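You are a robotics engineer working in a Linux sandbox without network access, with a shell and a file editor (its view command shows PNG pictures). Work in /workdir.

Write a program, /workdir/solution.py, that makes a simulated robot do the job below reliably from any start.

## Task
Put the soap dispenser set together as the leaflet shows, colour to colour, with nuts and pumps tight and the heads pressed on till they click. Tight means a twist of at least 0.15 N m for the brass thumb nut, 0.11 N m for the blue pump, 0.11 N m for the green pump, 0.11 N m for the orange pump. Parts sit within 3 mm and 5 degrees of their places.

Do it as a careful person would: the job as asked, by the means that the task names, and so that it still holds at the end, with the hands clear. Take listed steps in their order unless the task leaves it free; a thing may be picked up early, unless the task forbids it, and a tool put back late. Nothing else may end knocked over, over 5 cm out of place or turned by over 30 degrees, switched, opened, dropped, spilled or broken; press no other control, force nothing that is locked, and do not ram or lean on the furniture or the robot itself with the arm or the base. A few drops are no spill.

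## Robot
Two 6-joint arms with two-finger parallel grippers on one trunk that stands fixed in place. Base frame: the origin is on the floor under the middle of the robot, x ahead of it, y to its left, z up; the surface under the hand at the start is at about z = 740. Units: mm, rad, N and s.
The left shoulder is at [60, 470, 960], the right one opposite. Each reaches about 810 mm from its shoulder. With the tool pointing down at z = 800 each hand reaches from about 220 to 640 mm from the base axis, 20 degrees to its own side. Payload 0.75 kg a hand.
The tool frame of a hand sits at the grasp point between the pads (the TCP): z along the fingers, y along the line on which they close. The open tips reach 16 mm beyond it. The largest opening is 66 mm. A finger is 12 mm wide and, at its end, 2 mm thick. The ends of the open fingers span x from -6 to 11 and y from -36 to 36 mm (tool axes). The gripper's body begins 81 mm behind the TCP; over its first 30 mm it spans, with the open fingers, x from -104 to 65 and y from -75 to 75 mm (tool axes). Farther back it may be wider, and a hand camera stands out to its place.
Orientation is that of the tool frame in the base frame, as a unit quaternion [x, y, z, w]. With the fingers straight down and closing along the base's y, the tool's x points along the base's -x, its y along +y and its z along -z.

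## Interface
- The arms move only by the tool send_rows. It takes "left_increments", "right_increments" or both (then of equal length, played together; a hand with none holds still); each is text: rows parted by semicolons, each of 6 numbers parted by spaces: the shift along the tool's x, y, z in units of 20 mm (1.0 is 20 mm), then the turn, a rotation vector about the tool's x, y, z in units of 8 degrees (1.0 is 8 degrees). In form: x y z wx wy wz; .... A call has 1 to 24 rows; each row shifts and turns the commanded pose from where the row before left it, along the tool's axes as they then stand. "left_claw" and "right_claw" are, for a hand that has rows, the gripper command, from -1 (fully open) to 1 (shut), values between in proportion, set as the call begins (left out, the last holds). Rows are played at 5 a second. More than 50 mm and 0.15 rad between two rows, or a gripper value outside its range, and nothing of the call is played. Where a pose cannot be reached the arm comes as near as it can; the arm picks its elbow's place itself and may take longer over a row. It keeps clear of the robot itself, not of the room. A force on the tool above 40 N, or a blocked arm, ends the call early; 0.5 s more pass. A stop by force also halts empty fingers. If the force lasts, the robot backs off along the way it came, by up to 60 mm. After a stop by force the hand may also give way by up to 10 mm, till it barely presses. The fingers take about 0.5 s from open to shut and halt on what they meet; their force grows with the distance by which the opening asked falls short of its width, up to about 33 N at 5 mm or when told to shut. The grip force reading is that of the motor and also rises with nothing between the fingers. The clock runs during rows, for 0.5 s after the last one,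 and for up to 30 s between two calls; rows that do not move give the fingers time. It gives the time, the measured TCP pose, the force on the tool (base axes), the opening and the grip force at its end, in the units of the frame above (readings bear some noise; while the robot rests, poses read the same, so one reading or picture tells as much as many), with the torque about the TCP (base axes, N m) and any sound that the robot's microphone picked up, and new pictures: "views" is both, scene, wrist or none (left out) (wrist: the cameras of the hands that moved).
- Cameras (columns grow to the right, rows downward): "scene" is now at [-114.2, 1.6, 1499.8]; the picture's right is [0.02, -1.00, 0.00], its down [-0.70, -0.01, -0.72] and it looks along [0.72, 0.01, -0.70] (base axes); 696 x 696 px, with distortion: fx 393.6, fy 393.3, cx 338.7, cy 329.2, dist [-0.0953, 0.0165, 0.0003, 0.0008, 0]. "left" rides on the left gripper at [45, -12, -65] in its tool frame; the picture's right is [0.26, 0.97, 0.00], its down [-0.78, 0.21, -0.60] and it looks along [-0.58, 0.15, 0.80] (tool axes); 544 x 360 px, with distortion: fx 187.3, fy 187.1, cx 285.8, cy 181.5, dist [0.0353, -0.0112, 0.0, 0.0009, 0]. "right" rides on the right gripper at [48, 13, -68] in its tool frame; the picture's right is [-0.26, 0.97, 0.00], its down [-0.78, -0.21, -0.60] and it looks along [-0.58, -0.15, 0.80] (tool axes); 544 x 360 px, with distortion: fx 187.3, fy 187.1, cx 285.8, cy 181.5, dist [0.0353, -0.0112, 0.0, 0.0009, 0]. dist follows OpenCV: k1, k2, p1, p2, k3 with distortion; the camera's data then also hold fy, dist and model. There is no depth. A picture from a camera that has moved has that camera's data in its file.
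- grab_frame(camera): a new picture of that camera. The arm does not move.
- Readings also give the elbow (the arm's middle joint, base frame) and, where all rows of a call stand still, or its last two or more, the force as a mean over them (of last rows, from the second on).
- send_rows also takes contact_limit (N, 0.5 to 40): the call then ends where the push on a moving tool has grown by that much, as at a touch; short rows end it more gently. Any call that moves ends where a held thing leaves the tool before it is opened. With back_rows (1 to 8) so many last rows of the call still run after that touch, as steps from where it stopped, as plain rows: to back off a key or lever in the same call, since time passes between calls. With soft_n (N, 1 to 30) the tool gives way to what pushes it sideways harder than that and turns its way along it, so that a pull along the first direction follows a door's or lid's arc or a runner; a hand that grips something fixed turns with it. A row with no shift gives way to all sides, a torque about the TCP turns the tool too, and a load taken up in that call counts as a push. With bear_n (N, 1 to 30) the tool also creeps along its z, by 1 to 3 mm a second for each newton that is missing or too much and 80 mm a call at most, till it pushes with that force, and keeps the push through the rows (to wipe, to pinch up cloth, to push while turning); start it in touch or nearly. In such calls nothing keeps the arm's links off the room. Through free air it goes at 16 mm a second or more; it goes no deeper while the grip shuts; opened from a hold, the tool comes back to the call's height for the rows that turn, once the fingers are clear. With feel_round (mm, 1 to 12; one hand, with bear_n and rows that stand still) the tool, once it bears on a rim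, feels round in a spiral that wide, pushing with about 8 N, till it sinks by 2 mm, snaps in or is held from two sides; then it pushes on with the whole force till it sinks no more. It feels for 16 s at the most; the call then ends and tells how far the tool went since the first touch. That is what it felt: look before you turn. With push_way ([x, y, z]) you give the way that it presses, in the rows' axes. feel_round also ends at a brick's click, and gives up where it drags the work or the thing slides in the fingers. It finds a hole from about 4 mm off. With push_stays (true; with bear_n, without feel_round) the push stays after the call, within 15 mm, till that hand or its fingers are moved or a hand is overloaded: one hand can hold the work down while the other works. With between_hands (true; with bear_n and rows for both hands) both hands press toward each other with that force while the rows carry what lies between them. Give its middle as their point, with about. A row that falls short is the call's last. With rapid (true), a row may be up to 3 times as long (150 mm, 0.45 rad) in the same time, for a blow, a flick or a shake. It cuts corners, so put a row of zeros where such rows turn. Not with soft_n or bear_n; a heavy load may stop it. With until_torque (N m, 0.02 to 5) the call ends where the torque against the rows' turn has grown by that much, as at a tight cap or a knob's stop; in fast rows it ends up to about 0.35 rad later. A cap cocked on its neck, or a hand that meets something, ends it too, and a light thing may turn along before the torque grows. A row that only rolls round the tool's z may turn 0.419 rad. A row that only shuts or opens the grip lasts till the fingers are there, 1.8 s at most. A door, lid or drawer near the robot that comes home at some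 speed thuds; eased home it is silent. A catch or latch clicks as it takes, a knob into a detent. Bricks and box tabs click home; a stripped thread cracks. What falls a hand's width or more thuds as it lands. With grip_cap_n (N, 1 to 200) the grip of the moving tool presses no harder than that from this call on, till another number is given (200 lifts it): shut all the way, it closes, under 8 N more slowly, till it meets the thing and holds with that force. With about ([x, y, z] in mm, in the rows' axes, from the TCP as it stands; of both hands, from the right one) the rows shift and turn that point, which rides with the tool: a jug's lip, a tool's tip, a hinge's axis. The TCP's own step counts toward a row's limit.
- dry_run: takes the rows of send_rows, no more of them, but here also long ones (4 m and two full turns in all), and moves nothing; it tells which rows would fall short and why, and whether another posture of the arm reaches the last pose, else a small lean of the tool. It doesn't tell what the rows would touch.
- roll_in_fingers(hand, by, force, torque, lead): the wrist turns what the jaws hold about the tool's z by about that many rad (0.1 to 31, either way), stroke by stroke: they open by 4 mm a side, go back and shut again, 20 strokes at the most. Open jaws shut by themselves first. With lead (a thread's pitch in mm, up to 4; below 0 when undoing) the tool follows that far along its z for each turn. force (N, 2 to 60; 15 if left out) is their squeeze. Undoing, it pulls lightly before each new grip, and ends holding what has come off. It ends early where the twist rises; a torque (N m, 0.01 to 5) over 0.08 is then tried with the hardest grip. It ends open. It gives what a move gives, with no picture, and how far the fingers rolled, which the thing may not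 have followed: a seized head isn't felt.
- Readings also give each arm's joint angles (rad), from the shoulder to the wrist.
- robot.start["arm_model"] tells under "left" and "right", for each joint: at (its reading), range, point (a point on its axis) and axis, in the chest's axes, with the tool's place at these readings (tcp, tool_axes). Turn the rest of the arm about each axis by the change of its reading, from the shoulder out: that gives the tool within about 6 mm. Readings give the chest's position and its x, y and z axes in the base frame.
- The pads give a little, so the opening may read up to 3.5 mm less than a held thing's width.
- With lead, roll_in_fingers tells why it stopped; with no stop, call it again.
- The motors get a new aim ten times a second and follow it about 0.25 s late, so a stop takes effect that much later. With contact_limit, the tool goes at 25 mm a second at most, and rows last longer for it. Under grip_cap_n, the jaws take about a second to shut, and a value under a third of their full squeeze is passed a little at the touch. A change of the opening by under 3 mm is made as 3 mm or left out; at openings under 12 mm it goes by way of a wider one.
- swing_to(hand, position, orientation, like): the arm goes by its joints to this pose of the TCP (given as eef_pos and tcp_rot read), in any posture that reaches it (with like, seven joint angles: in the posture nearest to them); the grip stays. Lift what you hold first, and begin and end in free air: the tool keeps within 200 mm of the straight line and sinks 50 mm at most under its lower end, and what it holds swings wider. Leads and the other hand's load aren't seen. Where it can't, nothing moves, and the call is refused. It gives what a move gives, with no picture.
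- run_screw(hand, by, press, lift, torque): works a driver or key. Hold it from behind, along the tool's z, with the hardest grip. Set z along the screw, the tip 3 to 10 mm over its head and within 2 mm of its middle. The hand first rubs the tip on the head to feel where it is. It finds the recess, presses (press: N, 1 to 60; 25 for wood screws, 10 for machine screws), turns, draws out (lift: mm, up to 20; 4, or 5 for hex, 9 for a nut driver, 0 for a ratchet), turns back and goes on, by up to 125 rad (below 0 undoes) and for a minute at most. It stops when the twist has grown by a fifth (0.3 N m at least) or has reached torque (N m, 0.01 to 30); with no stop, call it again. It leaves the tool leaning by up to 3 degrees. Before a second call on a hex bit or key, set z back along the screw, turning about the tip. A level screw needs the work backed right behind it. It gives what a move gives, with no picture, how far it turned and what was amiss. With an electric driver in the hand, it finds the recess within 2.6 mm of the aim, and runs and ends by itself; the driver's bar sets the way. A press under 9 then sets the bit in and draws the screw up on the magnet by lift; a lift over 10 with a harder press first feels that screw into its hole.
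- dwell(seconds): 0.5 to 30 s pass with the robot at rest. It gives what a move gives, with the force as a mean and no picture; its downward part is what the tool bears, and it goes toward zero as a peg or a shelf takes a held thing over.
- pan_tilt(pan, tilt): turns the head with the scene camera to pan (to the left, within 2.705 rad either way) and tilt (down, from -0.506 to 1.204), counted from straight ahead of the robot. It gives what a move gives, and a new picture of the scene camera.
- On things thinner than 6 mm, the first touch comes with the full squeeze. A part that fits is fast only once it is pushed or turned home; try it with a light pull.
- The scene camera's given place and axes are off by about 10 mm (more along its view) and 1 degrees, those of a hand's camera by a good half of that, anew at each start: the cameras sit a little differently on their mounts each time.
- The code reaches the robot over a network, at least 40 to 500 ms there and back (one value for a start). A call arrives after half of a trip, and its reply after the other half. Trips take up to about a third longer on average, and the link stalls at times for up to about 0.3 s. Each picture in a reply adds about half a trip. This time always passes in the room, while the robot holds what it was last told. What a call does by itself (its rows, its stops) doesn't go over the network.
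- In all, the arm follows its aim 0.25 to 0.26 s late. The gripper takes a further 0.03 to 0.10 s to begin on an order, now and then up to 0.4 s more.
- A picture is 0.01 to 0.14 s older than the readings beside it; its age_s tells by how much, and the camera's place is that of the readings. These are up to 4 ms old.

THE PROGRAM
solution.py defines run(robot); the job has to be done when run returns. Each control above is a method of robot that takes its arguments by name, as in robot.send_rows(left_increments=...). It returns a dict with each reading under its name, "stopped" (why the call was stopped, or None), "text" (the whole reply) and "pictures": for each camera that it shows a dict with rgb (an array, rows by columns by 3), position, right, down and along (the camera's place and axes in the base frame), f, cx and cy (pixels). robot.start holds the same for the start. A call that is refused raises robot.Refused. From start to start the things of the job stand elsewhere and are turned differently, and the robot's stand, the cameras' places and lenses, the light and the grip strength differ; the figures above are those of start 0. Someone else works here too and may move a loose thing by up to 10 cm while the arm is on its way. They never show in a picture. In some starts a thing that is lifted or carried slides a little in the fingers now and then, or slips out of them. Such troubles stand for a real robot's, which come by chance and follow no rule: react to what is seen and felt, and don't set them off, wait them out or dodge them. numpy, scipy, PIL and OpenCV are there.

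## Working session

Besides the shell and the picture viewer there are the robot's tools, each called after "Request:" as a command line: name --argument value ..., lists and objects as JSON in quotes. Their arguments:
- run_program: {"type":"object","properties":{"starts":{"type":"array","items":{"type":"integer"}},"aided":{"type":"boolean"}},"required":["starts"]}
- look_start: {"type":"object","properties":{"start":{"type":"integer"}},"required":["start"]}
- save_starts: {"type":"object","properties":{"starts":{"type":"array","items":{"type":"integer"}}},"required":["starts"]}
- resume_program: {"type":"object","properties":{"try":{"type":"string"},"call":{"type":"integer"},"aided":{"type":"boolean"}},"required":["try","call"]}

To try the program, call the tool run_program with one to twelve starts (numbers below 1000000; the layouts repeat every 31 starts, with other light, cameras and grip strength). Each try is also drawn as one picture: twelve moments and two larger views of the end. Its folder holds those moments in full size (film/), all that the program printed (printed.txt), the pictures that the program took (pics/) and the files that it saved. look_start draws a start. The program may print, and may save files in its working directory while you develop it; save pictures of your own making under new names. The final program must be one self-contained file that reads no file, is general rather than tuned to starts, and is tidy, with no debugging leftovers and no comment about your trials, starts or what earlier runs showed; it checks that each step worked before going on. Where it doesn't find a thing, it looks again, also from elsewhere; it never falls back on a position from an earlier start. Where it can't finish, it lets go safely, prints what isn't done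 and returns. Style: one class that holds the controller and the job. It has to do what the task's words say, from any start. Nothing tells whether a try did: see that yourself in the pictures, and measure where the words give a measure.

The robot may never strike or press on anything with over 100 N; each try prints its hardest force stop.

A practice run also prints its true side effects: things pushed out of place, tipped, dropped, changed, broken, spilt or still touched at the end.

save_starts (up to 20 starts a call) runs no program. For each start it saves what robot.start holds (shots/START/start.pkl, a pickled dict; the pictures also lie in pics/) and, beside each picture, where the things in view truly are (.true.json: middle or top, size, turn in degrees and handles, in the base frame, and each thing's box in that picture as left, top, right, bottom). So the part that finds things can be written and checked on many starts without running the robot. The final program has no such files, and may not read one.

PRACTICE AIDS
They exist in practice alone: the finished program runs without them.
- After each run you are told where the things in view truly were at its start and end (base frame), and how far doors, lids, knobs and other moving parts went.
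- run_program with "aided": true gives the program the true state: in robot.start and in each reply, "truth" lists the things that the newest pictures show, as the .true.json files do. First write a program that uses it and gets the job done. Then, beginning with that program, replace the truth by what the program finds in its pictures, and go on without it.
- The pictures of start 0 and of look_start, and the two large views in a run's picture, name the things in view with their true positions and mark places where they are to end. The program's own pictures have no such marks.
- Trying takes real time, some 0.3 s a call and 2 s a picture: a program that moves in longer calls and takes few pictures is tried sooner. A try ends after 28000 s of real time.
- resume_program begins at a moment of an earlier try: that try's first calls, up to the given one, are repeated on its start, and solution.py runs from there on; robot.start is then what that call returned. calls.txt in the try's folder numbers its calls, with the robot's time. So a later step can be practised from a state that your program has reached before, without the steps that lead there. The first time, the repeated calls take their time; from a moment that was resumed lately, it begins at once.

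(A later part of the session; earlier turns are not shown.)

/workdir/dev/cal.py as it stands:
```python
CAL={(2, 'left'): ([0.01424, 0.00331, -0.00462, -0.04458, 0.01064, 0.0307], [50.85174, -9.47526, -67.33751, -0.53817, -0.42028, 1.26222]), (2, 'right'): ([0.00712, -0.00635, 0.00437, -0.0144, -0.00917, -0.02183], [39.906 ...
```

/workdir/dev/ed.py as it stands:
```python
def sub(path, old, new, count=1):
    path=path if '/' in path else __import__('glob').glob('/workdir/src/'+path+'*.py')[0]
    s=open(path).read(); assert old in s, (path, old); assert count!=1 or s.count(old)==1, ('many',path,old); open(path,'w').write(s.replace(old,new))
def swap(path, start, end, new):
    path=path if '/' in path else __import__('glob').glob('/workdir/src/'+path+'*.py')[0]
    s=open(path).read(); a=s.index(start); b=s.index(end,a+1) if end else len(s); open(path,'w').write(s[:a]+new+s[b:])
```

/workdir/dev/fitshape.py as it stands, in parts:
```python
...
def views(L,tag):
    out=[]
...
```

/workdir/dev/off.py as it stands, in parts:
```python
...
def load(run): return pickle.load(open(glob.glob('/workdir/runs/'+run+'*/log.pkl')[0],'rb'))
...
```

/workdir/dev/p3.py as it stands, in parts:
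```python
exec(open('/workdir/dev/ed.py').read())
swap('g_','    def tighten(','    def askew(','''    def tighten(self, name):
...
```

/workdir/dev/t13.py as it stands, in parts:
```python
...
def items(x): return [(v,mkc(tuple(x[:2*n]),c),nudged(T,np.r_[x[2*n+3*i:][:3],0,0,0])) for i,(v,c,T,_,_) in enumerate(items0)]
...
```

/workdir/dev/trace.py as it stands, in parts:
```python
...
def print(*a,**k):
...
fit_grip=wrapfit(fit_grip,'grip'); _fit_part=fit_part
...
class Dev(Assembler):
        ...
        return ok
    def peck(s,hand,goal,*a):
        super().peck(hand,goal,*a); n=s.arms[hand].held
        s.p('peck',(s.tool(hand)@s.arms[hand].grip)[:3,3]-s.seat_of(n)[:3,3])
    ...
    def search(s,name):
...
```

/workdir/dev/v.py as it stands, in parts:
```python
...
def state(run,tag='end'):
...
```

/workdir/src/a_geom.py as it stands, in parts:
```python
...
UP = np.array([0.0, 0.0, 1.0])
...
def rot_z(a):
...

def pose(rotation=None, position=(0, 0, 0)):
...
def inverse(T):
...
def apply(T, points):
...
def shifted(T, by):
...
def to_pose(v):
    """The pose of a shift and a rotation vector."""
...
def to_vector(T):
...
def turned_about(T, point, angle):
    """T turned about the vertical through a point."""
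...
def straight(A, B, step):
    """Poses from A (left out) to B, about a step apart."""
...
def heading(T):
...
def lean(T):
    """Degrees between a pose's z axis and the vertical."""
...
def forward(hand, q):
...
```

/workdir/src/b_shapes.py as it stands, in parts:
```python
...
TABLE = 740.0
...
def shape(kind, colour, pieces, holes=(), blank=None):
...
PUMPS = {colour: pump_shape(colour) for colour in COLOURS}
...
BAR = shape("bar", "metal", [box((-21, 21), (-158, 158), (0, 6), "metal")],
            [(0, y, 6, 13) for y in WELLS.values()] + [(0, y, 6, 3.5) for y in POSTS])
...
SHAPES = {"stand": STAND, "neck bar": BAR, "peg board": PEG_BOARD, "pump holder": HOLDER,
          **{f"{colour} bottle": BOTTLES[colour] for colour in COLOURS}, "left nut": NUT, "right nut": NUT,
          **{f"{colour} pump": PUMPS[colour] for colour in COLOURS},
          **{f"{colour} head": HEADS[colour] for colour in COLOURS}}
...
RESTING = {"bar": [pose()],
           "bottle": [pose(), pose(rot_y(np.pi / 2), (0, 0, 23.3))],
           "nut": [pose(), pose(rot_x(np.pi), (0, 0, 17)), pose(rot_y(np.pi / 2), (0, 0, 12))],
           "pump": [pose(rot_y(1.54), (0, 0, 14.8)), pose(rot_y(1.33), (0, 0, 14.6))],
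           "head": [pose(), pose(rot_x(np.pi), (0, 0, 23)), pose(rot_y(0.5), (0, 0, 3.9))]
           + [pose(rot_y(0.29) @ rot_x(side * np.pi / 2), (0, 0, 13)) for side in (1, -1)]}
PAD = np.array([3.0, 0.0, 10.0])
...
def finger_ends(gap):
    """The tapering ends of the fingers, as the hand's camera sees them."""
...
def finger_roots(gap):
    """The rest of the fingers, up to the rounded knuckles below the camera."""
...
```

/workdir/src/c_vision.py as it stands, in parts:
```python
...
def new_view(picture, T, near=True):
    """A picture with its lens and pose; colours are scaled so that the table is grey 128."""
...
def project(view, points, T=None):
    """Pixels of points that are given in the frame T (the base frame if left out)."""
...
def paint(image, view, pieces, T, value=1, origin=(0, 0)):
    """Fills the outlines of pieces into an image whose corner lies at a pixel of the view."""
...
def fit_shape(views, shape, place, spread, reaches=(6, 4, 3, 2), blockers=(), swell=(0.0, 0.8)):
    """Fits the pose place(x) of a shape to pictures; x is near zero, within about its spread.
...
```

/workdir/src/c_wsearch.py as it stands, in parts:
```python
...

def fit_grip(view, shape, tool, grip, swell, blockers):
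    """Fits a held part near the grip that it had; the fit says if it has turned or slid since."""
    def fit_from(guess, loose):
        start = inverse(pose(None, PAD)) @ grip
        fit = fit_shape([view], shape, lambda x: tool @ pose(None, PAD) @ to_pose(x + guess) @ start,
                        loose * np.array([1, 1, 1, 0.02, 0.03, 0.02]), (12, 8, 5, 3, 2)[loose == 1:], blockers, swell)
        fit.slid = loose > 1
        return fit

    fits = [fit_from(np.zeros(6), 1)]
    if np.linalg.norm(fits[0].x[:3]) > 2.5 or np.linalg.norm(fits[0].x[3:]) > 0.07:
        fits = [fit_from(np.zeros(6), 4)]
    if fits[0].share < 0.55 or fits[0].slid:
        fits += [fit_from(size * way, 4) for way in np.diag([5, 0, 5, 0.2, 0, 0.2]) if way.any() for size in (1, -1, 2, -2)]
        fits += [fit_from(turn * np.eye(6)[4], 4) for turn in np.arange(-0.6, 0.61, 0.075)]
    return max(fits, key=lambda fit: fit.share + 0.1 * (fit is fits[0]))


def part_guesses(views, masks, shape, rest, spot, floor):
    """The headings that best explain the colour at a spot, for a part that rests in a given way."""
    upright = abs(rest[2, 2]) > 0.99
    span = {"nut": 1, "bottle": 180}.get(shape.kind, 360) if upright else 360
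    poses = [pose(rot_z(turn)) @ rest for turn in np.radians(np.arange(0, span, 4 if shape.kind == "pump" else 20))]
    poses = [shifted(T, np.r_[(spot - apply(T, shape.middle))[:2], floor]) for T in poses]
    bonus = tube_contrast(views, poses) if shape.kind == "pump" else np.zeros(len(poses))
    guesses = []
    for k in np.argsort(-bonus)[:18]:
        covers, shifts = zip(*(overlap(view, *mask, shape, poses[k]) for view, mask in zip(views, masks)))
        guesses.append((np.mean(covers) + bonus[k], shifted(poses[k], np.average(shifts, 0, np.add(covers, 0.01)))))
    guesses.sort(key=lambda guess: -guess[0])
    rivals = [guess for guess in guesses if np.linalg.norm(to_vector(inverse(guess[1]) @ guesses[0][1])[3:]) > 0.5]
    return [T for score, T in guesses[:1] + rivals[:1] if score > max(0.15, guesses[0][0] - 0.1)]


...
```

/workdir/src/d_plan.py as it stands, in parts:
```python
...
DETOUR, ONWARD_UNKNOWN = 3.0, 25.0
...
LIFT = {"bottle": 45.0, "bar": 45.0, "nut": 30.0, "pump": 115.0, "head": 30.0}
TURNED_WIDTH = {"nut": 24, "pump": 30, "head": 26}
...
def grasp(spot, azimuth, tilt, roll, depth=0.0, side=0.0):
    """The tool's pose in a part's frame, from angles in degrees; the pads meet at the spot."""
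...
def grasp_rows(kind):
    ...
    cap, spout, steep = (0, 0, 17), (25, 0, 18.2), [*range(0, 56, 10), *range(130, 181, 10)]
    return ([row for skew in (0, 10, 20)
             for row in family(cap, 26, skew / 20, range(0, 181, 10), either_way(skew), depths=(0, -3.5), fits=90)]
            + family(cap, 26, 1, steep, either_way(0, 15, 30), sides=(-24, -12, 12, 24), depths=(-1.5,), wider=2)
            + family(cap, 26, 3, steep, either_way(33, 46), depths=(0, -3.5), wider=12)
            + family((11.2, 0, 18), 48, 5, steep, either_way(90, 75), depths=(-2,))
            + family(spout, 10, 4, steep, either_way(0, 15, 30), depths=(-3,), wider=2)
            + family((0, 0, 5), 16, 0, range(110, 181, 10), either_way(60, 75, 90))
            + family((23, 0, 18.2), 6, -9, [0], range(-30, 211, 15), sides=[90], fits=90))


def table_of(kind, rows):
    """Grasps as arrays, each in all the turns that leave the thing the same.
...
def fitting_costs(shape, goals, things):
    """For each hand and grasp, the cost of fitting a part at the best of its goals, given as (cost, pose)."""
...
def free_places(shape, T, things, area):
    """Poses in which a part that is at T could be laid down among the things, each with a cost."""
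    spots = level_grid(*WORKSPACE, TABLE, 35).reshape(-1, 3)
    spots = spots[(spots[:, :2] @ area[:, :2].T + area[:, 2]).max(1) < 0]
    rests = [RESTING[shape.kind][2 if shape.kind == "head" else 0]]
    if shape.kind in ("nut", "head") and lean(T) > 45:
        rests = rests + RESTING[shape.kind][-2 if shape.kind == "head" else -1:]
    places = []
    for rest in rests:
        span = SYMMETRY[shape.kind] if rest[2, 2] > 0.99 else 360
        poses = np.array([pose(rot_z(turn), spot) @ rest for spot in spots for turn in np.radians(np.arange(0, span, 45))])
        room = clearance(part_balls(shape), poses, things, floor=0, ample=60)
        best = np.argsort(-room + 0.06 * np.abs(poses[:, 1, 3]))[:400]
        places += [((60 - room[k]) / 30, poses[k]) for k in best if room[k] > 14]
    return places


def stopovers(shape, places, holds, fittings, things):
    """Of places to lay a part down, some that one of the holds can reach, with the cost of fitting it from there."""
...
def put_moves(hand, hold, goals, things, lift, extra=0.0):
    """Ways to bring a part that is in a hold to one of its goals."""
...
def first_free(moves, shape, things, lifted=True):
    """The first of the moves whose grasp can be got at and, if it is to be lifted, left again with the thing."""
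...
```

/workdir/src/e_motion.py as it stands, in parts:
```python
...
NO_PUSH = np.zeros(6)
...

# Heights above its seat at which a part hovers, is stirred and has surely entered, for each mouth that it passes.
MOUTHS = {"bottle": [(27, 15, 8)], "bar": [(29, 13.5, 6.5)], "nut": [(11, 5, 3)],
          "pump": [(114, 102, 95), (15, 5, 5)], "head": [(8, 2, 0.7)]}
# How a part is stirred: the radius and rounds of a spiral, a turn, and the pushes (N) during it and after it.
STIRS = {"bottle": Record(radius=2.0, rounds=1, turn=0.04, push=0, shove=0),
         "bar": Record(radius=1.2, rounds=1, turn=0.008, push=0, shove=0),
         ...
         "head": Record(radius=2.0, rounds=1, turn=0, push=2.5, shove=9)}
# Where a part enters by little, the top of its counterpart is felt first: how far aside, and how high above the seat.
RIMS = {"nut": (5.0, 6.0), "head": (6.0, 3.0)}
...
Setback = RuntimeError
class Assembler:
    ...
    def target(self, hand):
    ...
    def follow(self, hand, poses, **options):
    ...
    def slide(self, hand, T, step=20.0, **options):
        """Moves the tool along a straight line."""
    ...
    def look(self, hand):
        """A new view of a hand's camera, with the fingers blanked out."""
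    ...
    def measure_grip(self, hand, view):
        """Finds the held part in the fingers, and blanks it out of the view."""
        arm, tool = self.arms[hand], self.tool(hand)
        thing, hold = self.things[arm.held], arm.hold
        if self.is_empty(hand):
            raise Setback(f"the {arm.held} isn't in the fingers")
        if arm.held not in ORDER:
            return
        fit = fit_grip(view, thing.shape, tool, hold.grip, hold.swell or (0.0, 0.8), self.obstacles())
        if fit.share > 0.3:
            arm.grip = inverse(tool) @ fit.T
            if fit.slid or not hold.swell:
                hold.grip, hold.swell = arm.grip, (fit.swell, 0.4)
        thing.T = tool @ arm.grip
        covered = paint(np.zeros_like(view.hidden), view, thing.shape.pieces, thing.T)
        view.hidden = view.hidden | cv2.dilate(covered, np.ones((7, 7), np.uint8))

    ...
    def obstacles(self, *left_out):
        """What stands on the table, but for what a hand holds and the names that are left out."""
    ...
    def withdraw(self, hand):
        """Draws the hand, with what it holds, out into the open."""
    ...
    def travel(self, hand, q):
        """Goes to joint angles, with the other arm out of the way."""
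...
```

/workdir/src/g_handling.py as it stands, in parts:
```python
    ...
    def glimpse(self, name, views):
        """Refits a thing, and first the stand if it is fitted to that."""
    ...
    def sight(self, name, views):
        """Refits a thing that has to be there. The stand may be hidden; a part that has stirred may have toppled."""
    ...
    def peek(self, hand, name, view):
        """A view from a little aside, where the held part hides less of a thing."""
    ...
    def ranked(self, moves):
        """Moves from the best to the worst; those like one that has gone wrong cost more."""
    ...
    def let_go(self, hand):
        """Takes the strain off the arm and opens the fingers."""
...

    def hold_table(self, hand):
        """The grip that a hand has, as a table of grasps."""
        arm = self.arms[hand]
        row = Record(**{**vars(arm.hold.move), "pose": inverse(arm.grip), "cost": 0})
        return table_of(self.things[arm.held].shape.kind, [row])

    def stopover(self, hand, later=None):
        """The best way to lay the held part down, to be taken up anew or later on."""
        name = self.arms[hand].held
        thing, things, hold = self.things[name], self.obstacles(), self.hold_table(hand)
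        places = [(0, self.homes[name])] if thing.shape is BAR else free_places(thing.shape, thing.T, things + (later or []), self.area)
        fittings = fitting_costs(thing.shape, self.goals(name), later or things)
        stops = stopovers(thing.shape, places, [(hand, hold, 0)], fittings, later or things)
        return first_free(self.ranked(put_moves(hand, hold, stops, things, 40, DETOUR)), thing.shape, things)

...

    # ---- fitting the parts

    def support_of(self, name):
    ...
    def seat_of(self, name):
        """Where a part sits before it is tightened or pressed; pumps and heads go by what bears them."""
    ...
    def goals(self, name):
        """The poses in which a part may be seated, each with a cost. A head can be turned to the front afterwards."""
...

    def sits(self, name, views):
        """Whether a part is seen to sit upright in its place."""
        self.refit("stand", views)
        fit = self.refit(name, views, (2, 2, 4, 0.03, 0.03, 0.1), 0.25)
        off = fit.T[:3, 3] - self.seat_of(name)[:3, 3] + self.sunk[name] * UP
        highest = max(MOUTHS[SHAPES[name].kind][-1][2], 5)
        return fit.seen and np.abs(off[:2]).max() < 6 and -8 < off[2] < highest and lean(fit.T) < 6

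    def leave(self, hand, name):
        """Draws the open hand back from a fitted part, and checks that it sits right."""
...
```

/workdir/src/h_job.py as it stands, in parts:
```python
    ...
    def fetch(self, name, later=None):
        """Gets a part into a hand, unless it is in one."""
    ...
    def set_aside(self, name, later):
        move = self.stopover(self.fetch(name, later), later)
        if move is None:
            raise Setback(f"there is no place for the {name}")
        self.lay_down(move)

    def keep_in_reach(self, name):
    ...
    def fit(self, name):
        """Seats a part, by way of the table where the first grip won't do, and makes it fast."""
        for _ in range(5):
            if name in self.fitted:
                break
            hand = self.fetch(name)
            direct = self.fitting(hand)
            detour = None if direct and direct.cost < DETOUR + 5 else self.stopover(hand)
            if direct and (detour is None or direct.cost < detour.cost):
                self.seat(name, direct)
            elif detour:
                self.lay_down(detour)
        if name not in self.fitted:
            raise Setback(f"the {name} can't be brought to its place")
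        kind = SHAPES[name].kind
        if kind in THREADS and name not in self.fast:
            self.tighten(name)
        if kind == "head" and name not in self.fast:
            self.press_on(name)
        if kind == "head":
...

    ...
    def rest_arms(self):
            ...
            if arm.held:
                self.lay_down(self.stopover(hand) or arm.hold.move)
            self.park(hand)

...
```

```bash
cd /workdir && cat runs/054_start72/pics/770_left.json | tr -d ' \n' | cut -c1-700; echo; sed -n '700,712p' runs/054_start72/calls.txt; cat dev/off.py | head -40; ls runs/054_start72/pics/*.png | wc -l; grep -c ' grip ' runs/054_start72/trace.txt; du -sh runs; df -h /workdir | tail -1
```

```text
{"position":[351.9,-0.4,1009.9],"right":[0.4502,0.8809,-0.1459],"down":[0.2127,0.0529,0.9757],"along":[0.8672,-0.4703,-0.1635],"f":187.3,"cx":285.8,"cy":181.5,"fy":187.1,"dist":[0.0353,-0.0112,0.0,0.0009,0],"model":"radial","age_s":0.093}

700 1426.0 s send_rows
701 1426.8 s send_rows
702 1430.4 s send_rows
703 1431.2 s send_rows
704 1432.4 s swing_to
705 1434.7 s swing_to
706 1435.7 s swing_to
707 1436.5 s send_rows
708 1440.0 s send_rows
709 1440.8 s send_rows
710 1444.0 s send_rows
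711 1445.5 s send_rows
712 1446.3 s send_rows
import pickle,sys,glob,time,json
for f in sorted(glob.glob('/workdir/src/[a-y]_*.py')): pass
exec(''.join(open(f).read() for f in sorted(glob.glob('/workdir/src/[a-y]_*.py')))+open('/workdir/dev/cal.py').read()+open('/workdir/dev/lab.py').read())
np.set_printoptions(suppress=True,linewidth=190,precision=2)
def load(run): return pickle.load(open(glob.glob('/workdir/runs/'+run+'*/log.pkl')[0],'rb'))
def thaw(V):
    for v in V: v.rgb=v.rgb.astype('float32'); v.layers={}
    return V
def truth(start): return json.load(open(glob.glob('/workdir/shots/%d/pics/*scene.true.json'%start)[0]))['things']
def image(v): return (255*(v.rgb[...,::-1].clip(0,255)/255)**.8).astype('uint8')
def overlay(v,items,scale=1.25,tag=''):
    im=cv2.resize(image(v),None,fx=scale,fy=scale,interpolation=cv2.INTER_CUBIC)
    for s,T in items:
        try: P,px,n,c=outline(v,s,T,spacing=3)
        except ValueError: continue
        for p in ((px+.5)*scale-.5).round().astype(int): cv2.circle(im,tuple(map(int,p)),0,(255,0,255),-1)
    cv2.putText(im,tag,(5,14),0,.5,(0,0,255)); return im
def draw(v,s,T,scale=3,pad=15,size=None,tag=''):
    P,px,n,c=outline(v,s,T,spacing=2); im=image(v)
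    if not len(px): return np.zeros((10,10,3),'uint8')
    a=np.maximum(px.min(0)-pad,0).astype(int); b=(px.max(0)+pad).astype(int); im=im[a[1]:b[1],a[0]:b[0]]
    if size: scale=size/max(im.shape[:2])
    im=cv2.resize(im,None,fx=scale,fy=scale,interpolation=cv2.INTER_CUBIC)
    for p in ((px-a+.5)*scale-.5).round().astype(int): cv2.circle(im,tuple(map(int,p)),0,(255,0,255),-1)
    cv2.putText(im,tag,(3,12),0,.4,(0,0,255)); return im
def grid(ims,n,out='/workdir/v/m.png'):
    ims=list(ims); h=max(i.shape[0] for i in ims); w=max(i.shape[1] for i in ims)
    ims=[np.pad(i,((0,h-i.shape[0]),(0,w-i.shape[1]),(0,0))) for i in ims]; ims+=[ims[0]*0]*(-len(ims)%n)
    cv2.imwrite(out,np.vstack([np.hstack(ims[i:i+n]) for i in range(0,len(ims),n)]))
193
49
5.5G	runs
/dev/vda        252G  7.1G   75G   9% /
```

```bash
cd /workdir && cat > dev/t34.py <<'E'
# dataset of pictures of a pump held by its collar: take, lift, top, peek, hover
exec(open('/workdir/dev/v.py').read().split("if __name__")[0])
def view_of(f,mount,gap):
    j=json.load(open(f[:-4]+'.json')); j['rgb']=cv2.imread(f)[...,::-1]; v=new_view(j,mount)
    paint(v.hidden,v,finger_ends(gap).pieces+finger_roots(gap),np.eye(4)); v.hidden=cv2.dilate(v.hidden,np.ones((7,7),np.uint8)); return v
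if __name__=='__main__' and 't34' in sys.argv[0]:
  num=lambda f:int(f.split('/')[-1].split('_')[0]); out=[]
  for d in sorted(glob.glob('/workdir/runs/05[24]_*')):
    s=state(d.split('/')[-1]); cur=None; groups=[]
    for f in sorted(glob.glob(d+'/pics/*t.png'),key=num):
        hand=f.split('_')[-1][:-4]; M=s.arms[hand].mount; im=cv2.imread(f)[...,::-1].astype('float32')
        v=Record(T=M,K=np.array([[187.3,0,285.8],[0,187.1,181.5],[0,0,1]]),lens=np.array([.035,-.011,0,.0009]))
        p=project(v,np.array([PAD,(3,17.5,4),(3,-17.5,4),(3,20,-10),(3,-20,-10)])).astype(int)
        c=im[p[0,1]-6:p[0,1]+6,p[0,0]-6:p[0,0]+6].mean((0,1)); dark=max(im[y,x].max() for x,y in p[1:])<60
        col=None if not dark or c.max()-c.min()<25 else ['orange','green','blue'][c.argmax()]
        if col and cur and cur[0]==(hand,col) and num(f)-num(cur[1][-1])<9: cur[1].append(f)
        elif col: cur=[(hand,col),[f]]; groups.append(cur)
    for (hand,col),fs in groups:
        if len(fs)<5: continue
        v=view_of(fs[0],s.arms[hand].mount,29)
        fits=[fit_shape([v],PUMPS[col],lambda x:pose(None,PAD)@to_pose(x)@inverse(pose(None,PAD))@inverse(grasp((0,0,9),0,t,r)),4*np.array([1,1,1,.02,.03,.02]),(12,8,5,3,2)) for t in (35,48,60,72,86) for r in (0,180)]
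        b=max(fits,key=lambda f:f.share)
        if b.share>.6: out.append((d,hand,col,fs[:5],b.T,s.arms[hand].mount)); print(d[-11:],hand,col,num(fs[0]),'%.2f'%b.share,np.degrees(np.arctan2(-b.T[0,2],-b.T[2,2])).round(),flush=True)
  pickle.dump(out,open('/workdir/dev/pumps.pkl','wb'))
E
timeout 560 python dev/t34.py | tr '\n' ';'
```

```text
052_start62 right blue 670 0.74 65.0;052_start62 right green 794 0.93 49.0;052_start62 right orange 922 0.92 49.0;052_start63 left blue 800 0.75 48.0;052_start63 right green 877 0.87 -79.0;052_start63 right orange 1012 0.91 -78.0;052_start64 left blue 601 0.82 48.0;052_start64 right green 692 0.81 43.0;052_start64 right orange 827 0.86 49.0;052_start65 left blue 630 0.87 49.0;052_start65 right green 719 0.71 49.0;052_start65 right orange 842 0.85 49.0;052_start66 left blue 748 0.84 65.0;052_start66 left green 899 0.83 66.0;052_start66 right orange 979 0.89 61.0;052_start67 left blue 611 0.86 50.0;052_start67 right green 761 0.91 -78.0;052_start67 right orange 901 0.84 49.0;052_start69 left blue 684 0.85 49.0;052_start69 right green 774 0.81 49.0;052_start69 right orange 856 0.81 49.0;052_start70 right blue 774 0.82 48.0;052_start70 right green 956 0.85 49.0;052_start70 right orange 1194 0.85 49.0;054_start68 right blue 588 0.79 50.0;054_start68 right green 671 0.82 48.0;054_start68 right orange 761 0.86 48.0;054_start71 right blue 584 0.85 54.0;054_start71 right green 723 0.81 49.0;054_start71 right orange 838 0.79 49.0;054_start72 right blue 576 0.86 -77.0;054_start72 left green 764 0.77 49.0;054_start73 right blue 892 0.81 48.0;054_start74 left blue 682 0.68 76.0;054_start74 left blue 726 0.78 -72.0;054_start74 left green 865 0.78 49.0;054_start74 left orange 982 0.79 48.0;054_start75 left blue 784 0.88 49.0;054_start75 left green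 939 0.91 49.0;054_start75 right orange 1027 0.85 89.0;054_start75 right orange 1072 0.84 48.0;054_start76 right blue 594 0.83 70.0;054_start76 right green 715 0.76 70.0;054_start76 right orange 808 0.80 43.0;054_start77 left blue 813 0.78 49.0;054_start77 right green 899 0.84 49.0;054_start77 left orange 986 0.79 49.0;
```

```bash
cd /workdir && cat > dev/t35.py <<'E'
exec(open('/workdir/dev/t34.py').read().split("if __name__=='__main__' and 't34'")[0])
D=pickle.load(open('/workdir/dev/pumps.pkl','rb')); I=np.eye(4); tip=np.array([0,0,-98.])
def plain(v,sh,g,swell,sp,reaches=(8,5,3,2)):
    st=inverse(pose(None,PAD))@g
    return fit_shape([v],sh,lambda x:pose(None,PAD)@to_pose(x)@st,np.array(sp),reaches,(),swell)
res={}
for d,hand,col,fs,G,M in D:
    V=[view_of(f,M,29) for f in fs]; sh=PUMPS[col]; C=shape('pump',col,sh.coloured)
    f0=plain(V[0],sh,G,(0,.8),(1,1,1,.02,.03,.02)); G=f0.T; sw=(f0.swell,.4)
    def dev(T,G=G): return np.r_[apply(inverse(G),apply(T,tip))[:2]]
    out={}
    g=G; o=[]
    for v in V[1:]:
        f=fit_grip(v,sh,I,g,sw,()); o.append(np.r_[dev(f.T),f.share]); g=f.T if f.slid and f.share>.3 else g
    out['now']=o
    for tag,sp in (('.01',(1,1,1,.01,.01,.01)),('.004',(1,1,1,.004,.004,.004))):
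        out[tag]=[np.r_[dev(f.T),f.share] for f in (plain(v,sh,G,sw,sp) for v in V[1:])]
    c0=plain(V[0],C,G,(0,.8),(1,1,1,.02,.03,.02))
    out['col']=[np.r_[dev(f.T,c0.T),f.share] for f in (plain(v,C,c0.T,(c0.swell,.4),(1,1,1,.02,.03,.02)) for v in V[1:])]
    for k,o in out.items(): res.setdefault(k,[]).append(o)
for k,o in res.items():
    o=np.array(o); e=np.linalg.norm(o[...,:2],axis=-1); print(k,'median',np.median(e,0),'p90',np.percentile(e,90,0),'max',e.max(0),'share',np.median(o[...,2],0),o[...,2].min(0))
for i,(d,hand,col,fs,G,M) in enumerate(D):
    if max(np.linalg.norm(np.array(res[k][i])[:,:2],axis=1).max() for k in res)>4: print(d[-11:],col,*[(k,np.linalg.norm(np.array(res[k][i])[:,:2],axis=1).round().astype(int).tolist()) for k in res])
E
timeout 560 python dev/t35.py
```

```text
now median [1.06 2.95 2.9  2.82] p90 [ 2.91  8.52 11.83 12.37] max [13.38 28.74 25.83 25.42] share [0.7  0.46 0.49 0.45] [0.32 0.27 0.27 0.17]
.01 median [0.56 1.24 1.1  1.18] p90 [1.39 2.7  2.86 2.39] max [2.78 3.75 3.92 3.78] share [0.7  0.45 0.48 0.44] [0.32 0.24 0.26 0.15]
.004 median [0.54 0.81 0.66 0.69] p90 [1.15 1.5  1.81 1.85] max [2.78 3.43 2.3  3.53] share [0.7  0.43 0.46 0.42] [0.32 0.21 0.2  0.15]
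col median [1.13 2.99 2.84 3.1 ] p90 [2.93 6.31 6.99 6.98] max [11.38 12.32 11.98 12.22] share [0.73 0.74 0.76 0.73] [0.33 0.25 0.31 0.32]
052_start62 green ('now', [2, 4, 4, 4]) ('.01', [1, 2, 1, 1]) ('.004', [0, 1, 1, 1]) ('col', [1, 3, 3, 3])
052_start62 orange ('now', [3, 4, 4, 4]) ('.01', [1, 2, 2, 2]) ('.004', [1, 1, 2, 1]) ('col', [2, 3, 3, 3])
052_start64 blue ('now', [1, 5, 1, 5]) ('.01', [1, 4, 0, 2]) ('.004', [1, 1, 0, 1]) ('col', [3, 4, 3, 4])
052_start64 green ('now', [13, 14, 14, 15]) ('.01', [3, 3, 3, 3]) ('.004', [3, 3, 2, 4]) ('col', [11, 12, 12, 12])
052_start64 orange ('now', [1, 5, 5, 6]) ('.01', [1, 3, 3, 3]) ('.004', [1, 1, 1, 1]) ('col', [2, 5, 5, 5])
052_start65 blue ('now', [0, 4, 4, 3]) ('.01', [1, 1, 1, 1]) ('.004', [2, 1, 0, 0]) ('col', [3, 5, 3, 4])
052_start65 green ('now', [0, 4, 5, 3]) ('.01', [0, 1, 1, 0]) ('.004', [1, 0, 1, 1]) ('col', [1, 5, 4, 3])
052_start65 orange ('now', [1, 2, 1, 2]) ('.01', [1, 1, 1, 1]) ('.004', [1, 1, 0, 1]) ('col', [0, 4, 4, 5])
052_start67 blue ('now', [1, 4, 5, 6]) ('.01', [1, 1, 1, 2]) ('.004', [1, 1, 0, 1]) ('col', [1, 7, 6, 7])
052_start67 orange ('now', [0, 2, 3, 3]) ('.01', [0, 2, 2, 2]) ('.004', [0, 1, 1, 1]) ('col', [2, 4, 4, 4])
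052_start69 blue ('now', [1, 6, 12, 13]) ('.01', [0, 2, 1, 1]) ('.004', [1, 1, 1, 1]) ('col', [2, 5, 8, 7])
052_start69 orange ('now', [2, 2, 2, 4]) ('.01', [1, 1, 1, 2]) ('.004', [1, 1, 1, 0]) ('col', [3, 3, 3, 3])
052_start70 blue ('now', [0, 6, 6, 7]) ('.01', [0, 1, 1, 1]) ('.004', [0, 1, 1, 1]) ('col', [1, 7, 6, 7])
054_start68 blue ('now', [1, 3, 2, 2]) ('.01', [0, 1, 1, 1]) ('.004', [0, 1, 1, 0]) ('col', [1, 4, 4, 4])
054_start72 green ('now', [4, 12, 13, 15]) ('.01', [1, 1, 4, 1]) ('.004', [0, 1, 1, 1]) ('col', [2, 6, 6, 7])
054_start74 blue ('now', [3, 12, 12, 12]) ('.01', [2, 1, 1, 1]) ('.004', [1, 1, 1, 0]) ('col', [4, 1, 1, 1])
054_start74 blue ('now', [2, 23, 26, 25]) ('.01', [0, 3, 2, 1]) ('.004', [0, 1, 1, 1]) ('col', [2, 5, 6, 6])
054_start75 blue ('now', [1, 4, 5, 4]) ('.01', [1, 4, 4, 4]) ('.004', [0, 1, 0, 3]) ('col', [1, 4, 4, 4])
054_start75 green ('now', [1, 29, 25, 24]) ('.01', [0, 3, 3, 3]) ('.004', [0, 2, 2, 2]) ('col', [1, 6, 8, 6])
054_start75 orange ('now', [3, 6, 7, 8]) ('.01', [1, 2, 2, 2]) ('.004', [0, 1, 2, 2]) ('col', [1, 7, 8, 8])
054_start76 blue ('now', [1, 3, 4, 4]) ('.01', [1, 2, 2, 1]) ('.004', [0, 1, 1, 1]) ('col', [1, 5, 5, 5])
054_start76 green ('now', [2, 3, 3, 4]) ('.01', [2, 2, 3, 3]) ('.004', [1, 2, 2, 2]) ('col', [0, 8, 8, 0])
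054_start76 orange ('now', [0, 4, 4, 3]) ('.01', [0, 1, 1, 2]) ('.004', [1, 1, 1, 2]) ('col', [3, 4, 4, 4])
054_start77 blue ('now', [0, 4, 5, 3]) ('.01', [0, 2, 3, 2]) ('.004', [0, 1, 1, 1]) ('col', [2, 5, 5, 4])
054_start77 orange ('now', [2, 4, 2, 5]) ('.01', [1, 1, 1, 2]) ('.004', [1, 1, 1, 0]) ('col', [3, 4, 3, 4])
```

```bash
cd /workdir && cat > dev/t36.py <<'E'
exec(open('/workdir/dev/t34.py').read().split("if __name__=='__main__' and 't34'")[0])
D=pickle.load(open('/workdir/dev/pumps.pkl','rb')); I=np.eye(4); tip=np.array([0,0,-98.]); P=pose(None,PAD); iP=inverse(P)
def ff(v,sh,g,sw,guess,sp,reaches): return fit_shape([v],sh,lambda x:P@to_pose(x+guess)@iP@g,np.array(sp),reaches,(),sw)
T1=(1,1,1,.01,.01,.01); L=4*np.array([1,1,1,.02,.03,.02]); z=np.zeros(6)
out=[]
for d,hand,col,fs,G,M in D[int(sys.argv[1])::2]:
    V=[view_of(f,M,29) for f in fs]; sh=PUMPS[col]
    f0=ff(V[0],sh,G,(0,.8),z,(1,1,1,.02,.03,.02),(8,5,3,2)); G=f0.T; sw=(f0.swell,.4)
    e=lambda T:np.linalg.norm(apply(inverse(G),apply(T,tip))[:2])
    for k in (2,4):
        v=V[k]; n=ff(v,sh,G,sw,z,T1,(8,5,3,2))
        alts=[ff(v,sh,G,sw,g,L,(12,8,5,3,2)) for g in [z]+[t*np.eye(6)[4] for t in np.arange(-.3,.31,.075)]]
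        b=max(alts,key=lambda f:f.share); row=[n.share,e(n.T),b.share,e(b.T)]
        for p in ((0,0,0,0,.1,0),(0,0,0,0,-.2,0),(0,0,0,0,.35,0),(3,0,-2,0,0,0),(-4,0,4,0,0,0)):
            f=ff(v,sh,P@to_pose(np.array(p))@iP@G,sw,z,T1,(8,5,3,2)); row+=[f.share,e(f.T)]
        out.append(row)
pickle.dump(out,open('/tmp/o%s.pkl'%sys.argv[1],'wb'))
E
(python dev/t36.py 0 & python dev/t36.py 1; wait); python - <<'E'
import pickle,numpy as np
np.set_printoptions(suppress=True,precision=2,linewidth=170)
o=np.array(pickle.load(open('/tmp/o0.pkl','rb'))+pickle.load(open('/tmp/o1.pkl','rb')))
g=o[:,2]-o[:,0]; print('gain pct',np.percentile(g,[50,75,90,97,100])); print('alt err',np.percentile(o[:,3],[50,75,90,100]))
k=np.argsort(-g)[:10]; print(o[k,:4])
for j,n in enumerate(['6deg','-11deg','20deg','3.6mm','5.6mm']):
    print(n,'gain',np.percentile(o[:,2]-o[:,4+2*j],[3,10,25,50,75]),'err',np.percentile(o[:,5+2*j],[25,50,90]))
E
```

```text
gain pct [0.02 0.04 0.1  0.17 0.21]
alt err [ 3.42  6.64 12.77 28.66]
[[ 0.37  2.55  0.58 14.16]
 [ 0.24  2.75  0.42 24.18]
 [ 0.46  2.74  0.63 14.65]
 [ 0.28  2.51  0.45 28.66]
 [ 0.27  1.37  0.44 25.59]
 [ 0.45  2.74  0.62 15.74]
 [ 0.32  0.6   0.46 12.1 ]
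 [ 0.24  1.96  0.38  5.55]
 [ 0.37  1.02  0.48 12.5 ]
 [ 0.29  0.54  0.39 20.37]]
6deg gain [0.03 0.05 0.07 0.1  0.14] err [ 9.09  9.74 11.3 ]
-11deg gain [0.03 0.07 0.11 0.17 0.21] err [20.68 21.19 22.36]
20deg gain [0.09 0.12 0.19 0.26 0.35] err [35.98 36.37 37.35]
3.6mm gain [-0.    0.    0.01  0.02  0.05] err [0.7  1.36 3.67]
5.6mm gain [-0.    0.01  0.02  0.05  0.15] err [2.91 4.08 6.42]
```

```bash
cd /workdir && python - <<'E'
exec(open('dev/ed.py').read())
swap('c_w','def fit_grip(','def part_guesses','''def fit_grip(view, shape, tool, grip, swell, blockers):
    """Fits a held part near the grip that it had; the fit says if it has turned or slid since.

    The first fit of a grip, which has no swell yet, allows for more of a turn, since the fingers right the part.
    """
    def fit_from(guess, shift, turn):
        start = inverse(pose(None, PAD)) @ grip
        fit = fit_shape([view], shape, lambda x: tool @ pose(None, PAD) @ to_pose(x + guess) @ start,
                        np.repeat([shift, turn], 3), (12, 8, 5, 3, 2)[shift == 1:], blockers, swell or (0.0, 0.8))
        fit.slid = shift > 1
        return fit

    steady = fit_from(np.zeros(6), 1, 0.01 if swell else 0.025)
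    guesses = [np.zeros(6)]
    moved = np.linalg.norm(steady.x[:3]) > 2.5 or np.linalg.norm(steady.x[3:]) > 0.07
    if moved or steady.share < 0.55:
        guesses += [size * way for way in np.diag([5, 0, 5, 0.2, 0, 0.2]) if way.any() for size in (1, -1, 2, -2)]
        guesses += [turn * np.eye(6)[4] for turn in np.arange(-0.6, 0.61, 0.075)]
    fits = [fit_from(guess, 4, 0.1) for guess in guesses]
    best = max(fits, key=lambda fit: fit.share + 0.05 * (fit is fits[0]))
    return best if best.share > steady.share + 0.15 else fits[0] if moved else steady


''')
sub('e_','hold.grip, hold.swell or (0.0, 0.8), self.obstacles())','hold.grip, hold.swell, self.obstacles())')
swap('e_','# Heights above its seat','# How a part is stirred','''# Heights above its seat at which a part hovers, is stirred and has surely entered.
MOUTHS = {"bottle": (27, 15, 8), "bar": (29, 13.5, 6.5), "nut": (11, 5, 3), "pump": (15, 5, 5), "head": (8, 2, 0.7)}
# Heights of a pump above its seat with the tube's tip over the neck, past the neck's rim, and past the bar's level.
TUBE_LEVELS = (116, 101, 78)
''')
swap('g_','    def hold_table(','    # ---- fitting the parts','''    def look_at_hold(self, hand, grip):
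        """A new view; it is a setback if the held part has slipped far from a grip."""
        view, arm = self.look(hand), self.arms[hand]
        slip = to_vector(pose(None, -PAD) @ arm.grip @ inverse(grip) @ pose(None, PAD))
        if np.linalg.norm(slip[:3]) > 7 or np.linalg.norm(slip[3:]) > 0.2:
            raise Setback(f"the {arm.held} has slipped in the fingers")
        return view

    def hold_table(self, hand, grip):
        """A grip of the held part, as a table of grasps."""
        arm = self.arms[hand]
        row = Record(**{**vars(arm.hold.move), "pose": inverse(grip), "cost": 0})
        return table_of(self.things[arm.held].shape.kind, [row])

    def stopover(self, hand, later=None):
        """The best way to lay the held part down, to be taken up anew or later on.

        A pump that is held by its tube droops, and is righted by the table.
        """
        arm = self.arms[hand]
        thing, things, taken = self.things[arm.held], self.obstacles(), arm.hold.move
        hold = self.hold_table(hand, inverse(taken.grasp) if taken.width < 5 else arm.grip)
        if thing.shape is BAR:
            places = [(0, self.homes[arm.held])]
        else:
            places = free_places(thing.shape, taken.T, things + (later or []), self.area)
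        fittings = fitting_costs(thing.shape, self.goals(arm.held), later or things)
        stops = stopovers(thing.shape, places, [(hand, hold, 0)], fittings, later or things)
        return first_free(self.ranked(put_moves(hand, hold, stops, things, 40, DETOUR)), thing.shape, things)

    def lay_down(self, hand, move):
        """Lays the held part down; with no move for it, back where it was taken from."""
        arm = self.arms[hand]
        move = self.trying = move or arm.hold.move
        name, thing, grip = arm.held, self.things[arm.held], arm.grip
        self.travel(hand, move.lift.q)
        self.look_at_hold(hand, grip)
        tool = move.T @ move.grasp
        floor, lowest = (apply(T, thing.shape.corners)[:, 2].min() for T in (move.T, tool @ arm.grip))
        with suppress(Setback):
            for stop in move.lift.stops[-2::-1]:
                self.slide(hand, stop, 10)
            self.slide(hand, shifted(tool, (np.clip(max(floor, TABLE) - lowest, -5, 8) - 1.5) * UP), 6)
        if np.linalg.norm((self.tool(hand) - tool)[:3, 3]) > 25:
            raise Setback(f"the {name} can't be laid down there")
        self.let_go(hand)
        thing.T = move.T
        self.lost.add(name)
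        self.withdraw(hand)
        self.search(name)

''')
sub('g_','''        name = self.arms[hand].held
        hold, lift = self.hold_table(hand), LIFT[SHAPES[name].kind]''','''        name = self.arms[hand].held
        hold, lift = self.hold_table(hand, self.arms[hand].grip), LIFT[SHAPES[name].kind]''')
swap('g_','    def peck(','    def sits(','''    def seated(self, hand):
        """The tool's pose with the held part on its seat."""
        arm = self.arms[hand]
        return self.seat_of(arm.held) @ arm.hold.on_seat @ inverse(arm.grip)

    def off_seat(self, hand):
        """How far the held part is from its seat."""
        return ((self.tool(hand) - self.seated(hand)) @ self.arms[hand].grip)[:3, 3]

    def peck(self, hand, goal, mouth, stir):
        """Lifts the tool, lowers it toward a goal, stirs, and lowers it on."""
        hover, stirred, entered = mouth
        start, above = self.target(hand), shifted(goal, hover * UP)
        stops = [start, shifted(start, max(above[2, 3] - start[2, 3], 0) * UP), above, shifted(goal, stirred * UP)]
        poses = [T for a, b, step in zip(stops, stops[1:], (6, 8, 3)) for T in straight(a, b, step)]
        pushes = [0] * len(poses)
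        for a in np.arange(1, 8 * stir.rounds + 1) * np.pi / 4:
            aside = stir.radius * min(a / (1.5 + 9 * (stir.rounds - 1)), 1) * np.array([np.cos(a), np.sin(a), 0])
            poses.append(shifted(turned_about(stops[-1], apply(goal, PAD), stir.turn * np.sin(2 * a)), aside))
            pushes.append(stir.push)
        poses += [stops[-1]] * 2 if stir.shove else straight(stops[-1], shifted(goal, min(entered - 3, stirred) * UP), 3)
        pushes += [stir.shove] * (len(poses) - len(pushes))
        self.follow(hand, poses, push=np.outer(pushes, [0, 0, -1, 0, 0, 0]))

    def hover(self, hand, height):
        """Holds the part over its seat and looks at both."""
        arm = self.arms[hand]
        self.slide(hand, shifted(self.seated(hand), height * UP), 8, push=NO_PUSH)
        arm.hold.views = arm.hold.views[-2:] + [self.look_at_hold(hand, arm.hold.planned)]
        self.glimpse(self.support_of(arm.held), arm.hold.views)

    def lower_tube(self, hand):
        """Feels for the neck with a pump's tube, which is only in it if neither the rim nor the bar stops it."""
        across = self.target(hand)[:3, 1] * [1, 1, 0]
        for count, (ahead, aside) in enumerate(TUBE_TRIALS):
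            if count % 3 == 0:
                self.hover(hand, TUBE_LEVELS[0])
            goal = shifted(self.seated(hand), ahead * np.cross(across, UP) + aside * across)
            for height in TUBE_LEVELS:
                self.slide(hand, shifted(goal, height * UP), 5)
                if height != TUBE_LEVELS[0] and self.off_seat(hand)[2] > height + 4.5:
                    self.slide(hand, shifted(goal, TUBE_LEVELS[0] * UP), 8)
                    break
            else:
                return
        raise Setback("the tube doesn't find the neck")

    def enter(self, hand):
        """Feels for the mouth that the held part has to pass, along a widening spiral, and sets the part home."""
        arm = self.arms[hand]
        kind = SHAPES[arm.held].kind
        mouth, stir = MOUTHS[kind], STIRS[kind]
        hover, stirred, entered = mouth
        for count in range(15):
            if count % 4 == 0:
                self.hover(hand, hover)
            if count % 4 == 0 and kind in RIMS:
                aside, top = RIMS[kind]
                goal = self.seated(hand)
                self.peck(hand, shifted(goal, aside * (-1) ** (count // 4) * goal[:3, 1]), mouth, stir._replace(rounds=0))
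                arm.hold.on_seat[2, 3] = np.clip(arm.hold.on_seat[2, 3] + self.off_seat(hand)[2] - top, -3.5, 4.5)
            way = np.array([np.cos(2.4 * count), np.sin(2.4 * count), 0])
            self.peck(hand, shifted(self.seated(hand), np.sqrt(count) * way), mouth, stir)
            if entered < self.off_seat(hand)[2] < stirred and not stir.shove:
                self.slide(hand, shifted(self.seated(hand), self.off_seat(hand) * [1, 1, 0] + (entered - 5) * UP), 4)
            if self.off_seat(hand)[2] < entered:
                break
        else:
            raise Setback(f"the {arm.held} doesn't go in")
        for _ in range(3):
            self.slide(hand, shifted(self.seated(hand), self.off_seat(hand) * [1, 1, 0] - 2.5 * UP), 4, push=NO_PUSH)
            if self.off_seat(hand)[2] < 2:
                break
            self.peck(hand, self.target(hand), (0, 0, 3), stir)

    def seat(self, name, move):
        """Sets the held part on its counterpart, by sight and by feel. A head stays in the fingers to be pressed on."""
        hand, arm, kind, self.trying = move.hand, self.arms[move.hand], SHAPES[name].kind, move
        hold, support = arm.hold, self.support_of(name)
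        spin = pose(rot_z(heading(inverse(self.seat_of(name)) @ move.T)))
        hold.on_seat, hold.planned = spin.copy(), arm.grip
        self.travel(hand, move.rise[-1])
        hold.views = [self.look_at_hold(hand, hold.planned)]
        if kind == "bar" or not self.glimpse(support, hold.views).seen:
            hold.views.append(self.peek(hand, support, hold.views[0]))
            self.sight(support, hold.views)
        try:
            if kind == "pump":
                self.lower_tube(hand)
            self.enter(hand)
        except Setback:
            self.lost.add("stand")
            rise = forward(hand, move.rise[-1])[2, 3] - self.target(hand)[2, 3]
            self.slide(hand, shifted(self.target(hand), rise * UP), 8, push=NO_PUSH)
            raise
        self.fitted.append(name)
        self.things[name].T, self.sunk[name] = self.seat_of(name) @ spin, 0.0
        if kind != "head" or move.width != TURNED_WIDTH[kind] or lean(self.tool(hand)) < 115:
            self.let_go(hand)
            self.things[name].T = self.seat_of(name) @ spin
            self.leave(hand, name)

''')
sub('g_','MOUTHS[SHAPES[name].kind][-1][2]','MOUTHS[SHAPES[name].kind][2]')
swap('e_','STIRS = {','# Where a part enters by little','''Stir = namedtuple("Stir", "radius rounds turn push shove")
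STIRS = {"bottle": Stir(2.0, 1, 0.04, 0, 0), "bar": Stir(1.2, 1, 0.008, 0, 0), "nut": Stir(2.5, 2, 0, 2.5, 3),
         "pump": Stir(1.8, 1, 0, 0, 0), "head": Stir(2.0, 1, 0, 2.5, 9)}
''')
sub('e_','''TUBE_LEVELS = (116, 101, 78)
''','''TUBE_LEVELS = (116, 101, 78)
# Where the tube is tried, across and along the fingers' closing line; it is least sure across it.
TUBE_TRIALS = ((0, 0), (8, 0), (-8, 0), (0, 7), (0, -7), (16, 0), (-16, 0), (9, 7), (-9, -7), (9, -7), (-9, 7), (24, 0), (-24, 0))
''')
sub('h_','''        move = self.stopover(self.fetch(name, later), later)
        if move is None:
            raise Setback(f"there is no place for the {name}")
        self.lay_down(move)
''','''        hand = self.fetch(name, later)
        move = self.stopover(hand, later)
        self.lay_down(hand, move)
        if move is None:
            raise Setback(f"there is no place for the {name}")
''')
sub('h_','''            elif detour:
                self.lay_down(detour)
''','''            else:
                self.lay_down(hand, detour)
                self.failed += [] if detour else [self.trying]
''')
sub('h_','self.lay_down(self.stopover(hand) or arm.hold.move)','self.lay_down(hand, self.stopover(hand))')
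sub('d_','''    rests = [RESTING[shape.kind][2 if shape.kind == "head" else 0]]
    if shape.kind in ("nut", "head") and lean(T) > 45:
        rests = rests + RESTING[shape.kind][-2 if shape.kind == "head" else -1:]
''','''    ways = {"nut": [0, 2], "head": [0, 2, 3, 4]}.get(shape.kind, [0])
    rests = [RESTING[shape.kind][way] for way in ways if way == 0 or lean(T) > 45 or lean(RESTING[shape.kind][way]) < 45]
''')
sub('d_','range(-30, 211, 15), sides=[90], fits=90))','range(-30, 211, 15), sides=[90], depths=(0, -2.5), fits=90))')
E
sed -n 1,30p src/a_geom.py; sed -i 's/def peck(s,hand,goal,\*a):/def peck(s,hand,goal,*a):/' dev/trace.py
```

```text
"""Puts the soap dispenser set together with two arms.

The hands first calibrate their joints and cameras on the stand and survey the
table. Every part is then found again from close by, gripped, measured in the
fingers and fitted, in the leaflet's order: bottles, neck bar, nuts, pumps and
heads. Each step is checked by sight or touch before the next one begins.

Lengths are in mm, angles in rad unless a name says degrees. A pose is a 4 x 4
matrix in the base frame.
"""
from contextlib import suppress
from functools import lru_cache
from types import SimpleNamespace as Record

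import cv2
import numpy as np
from scipy.ndimage import map_coordinates
from scipy.spatial import ConvexHull
from scipy.spatial.transform import Rotation

# ---------------------------------------------------------------- geometry

UP = np.array([0.0, 0.0, 1.0])


def rot_x(a):
    c, s = np.cos(a), np.sin(a)
    return np.array([[1, 0, 0], [0, c, -s], [0, s, c]])
```

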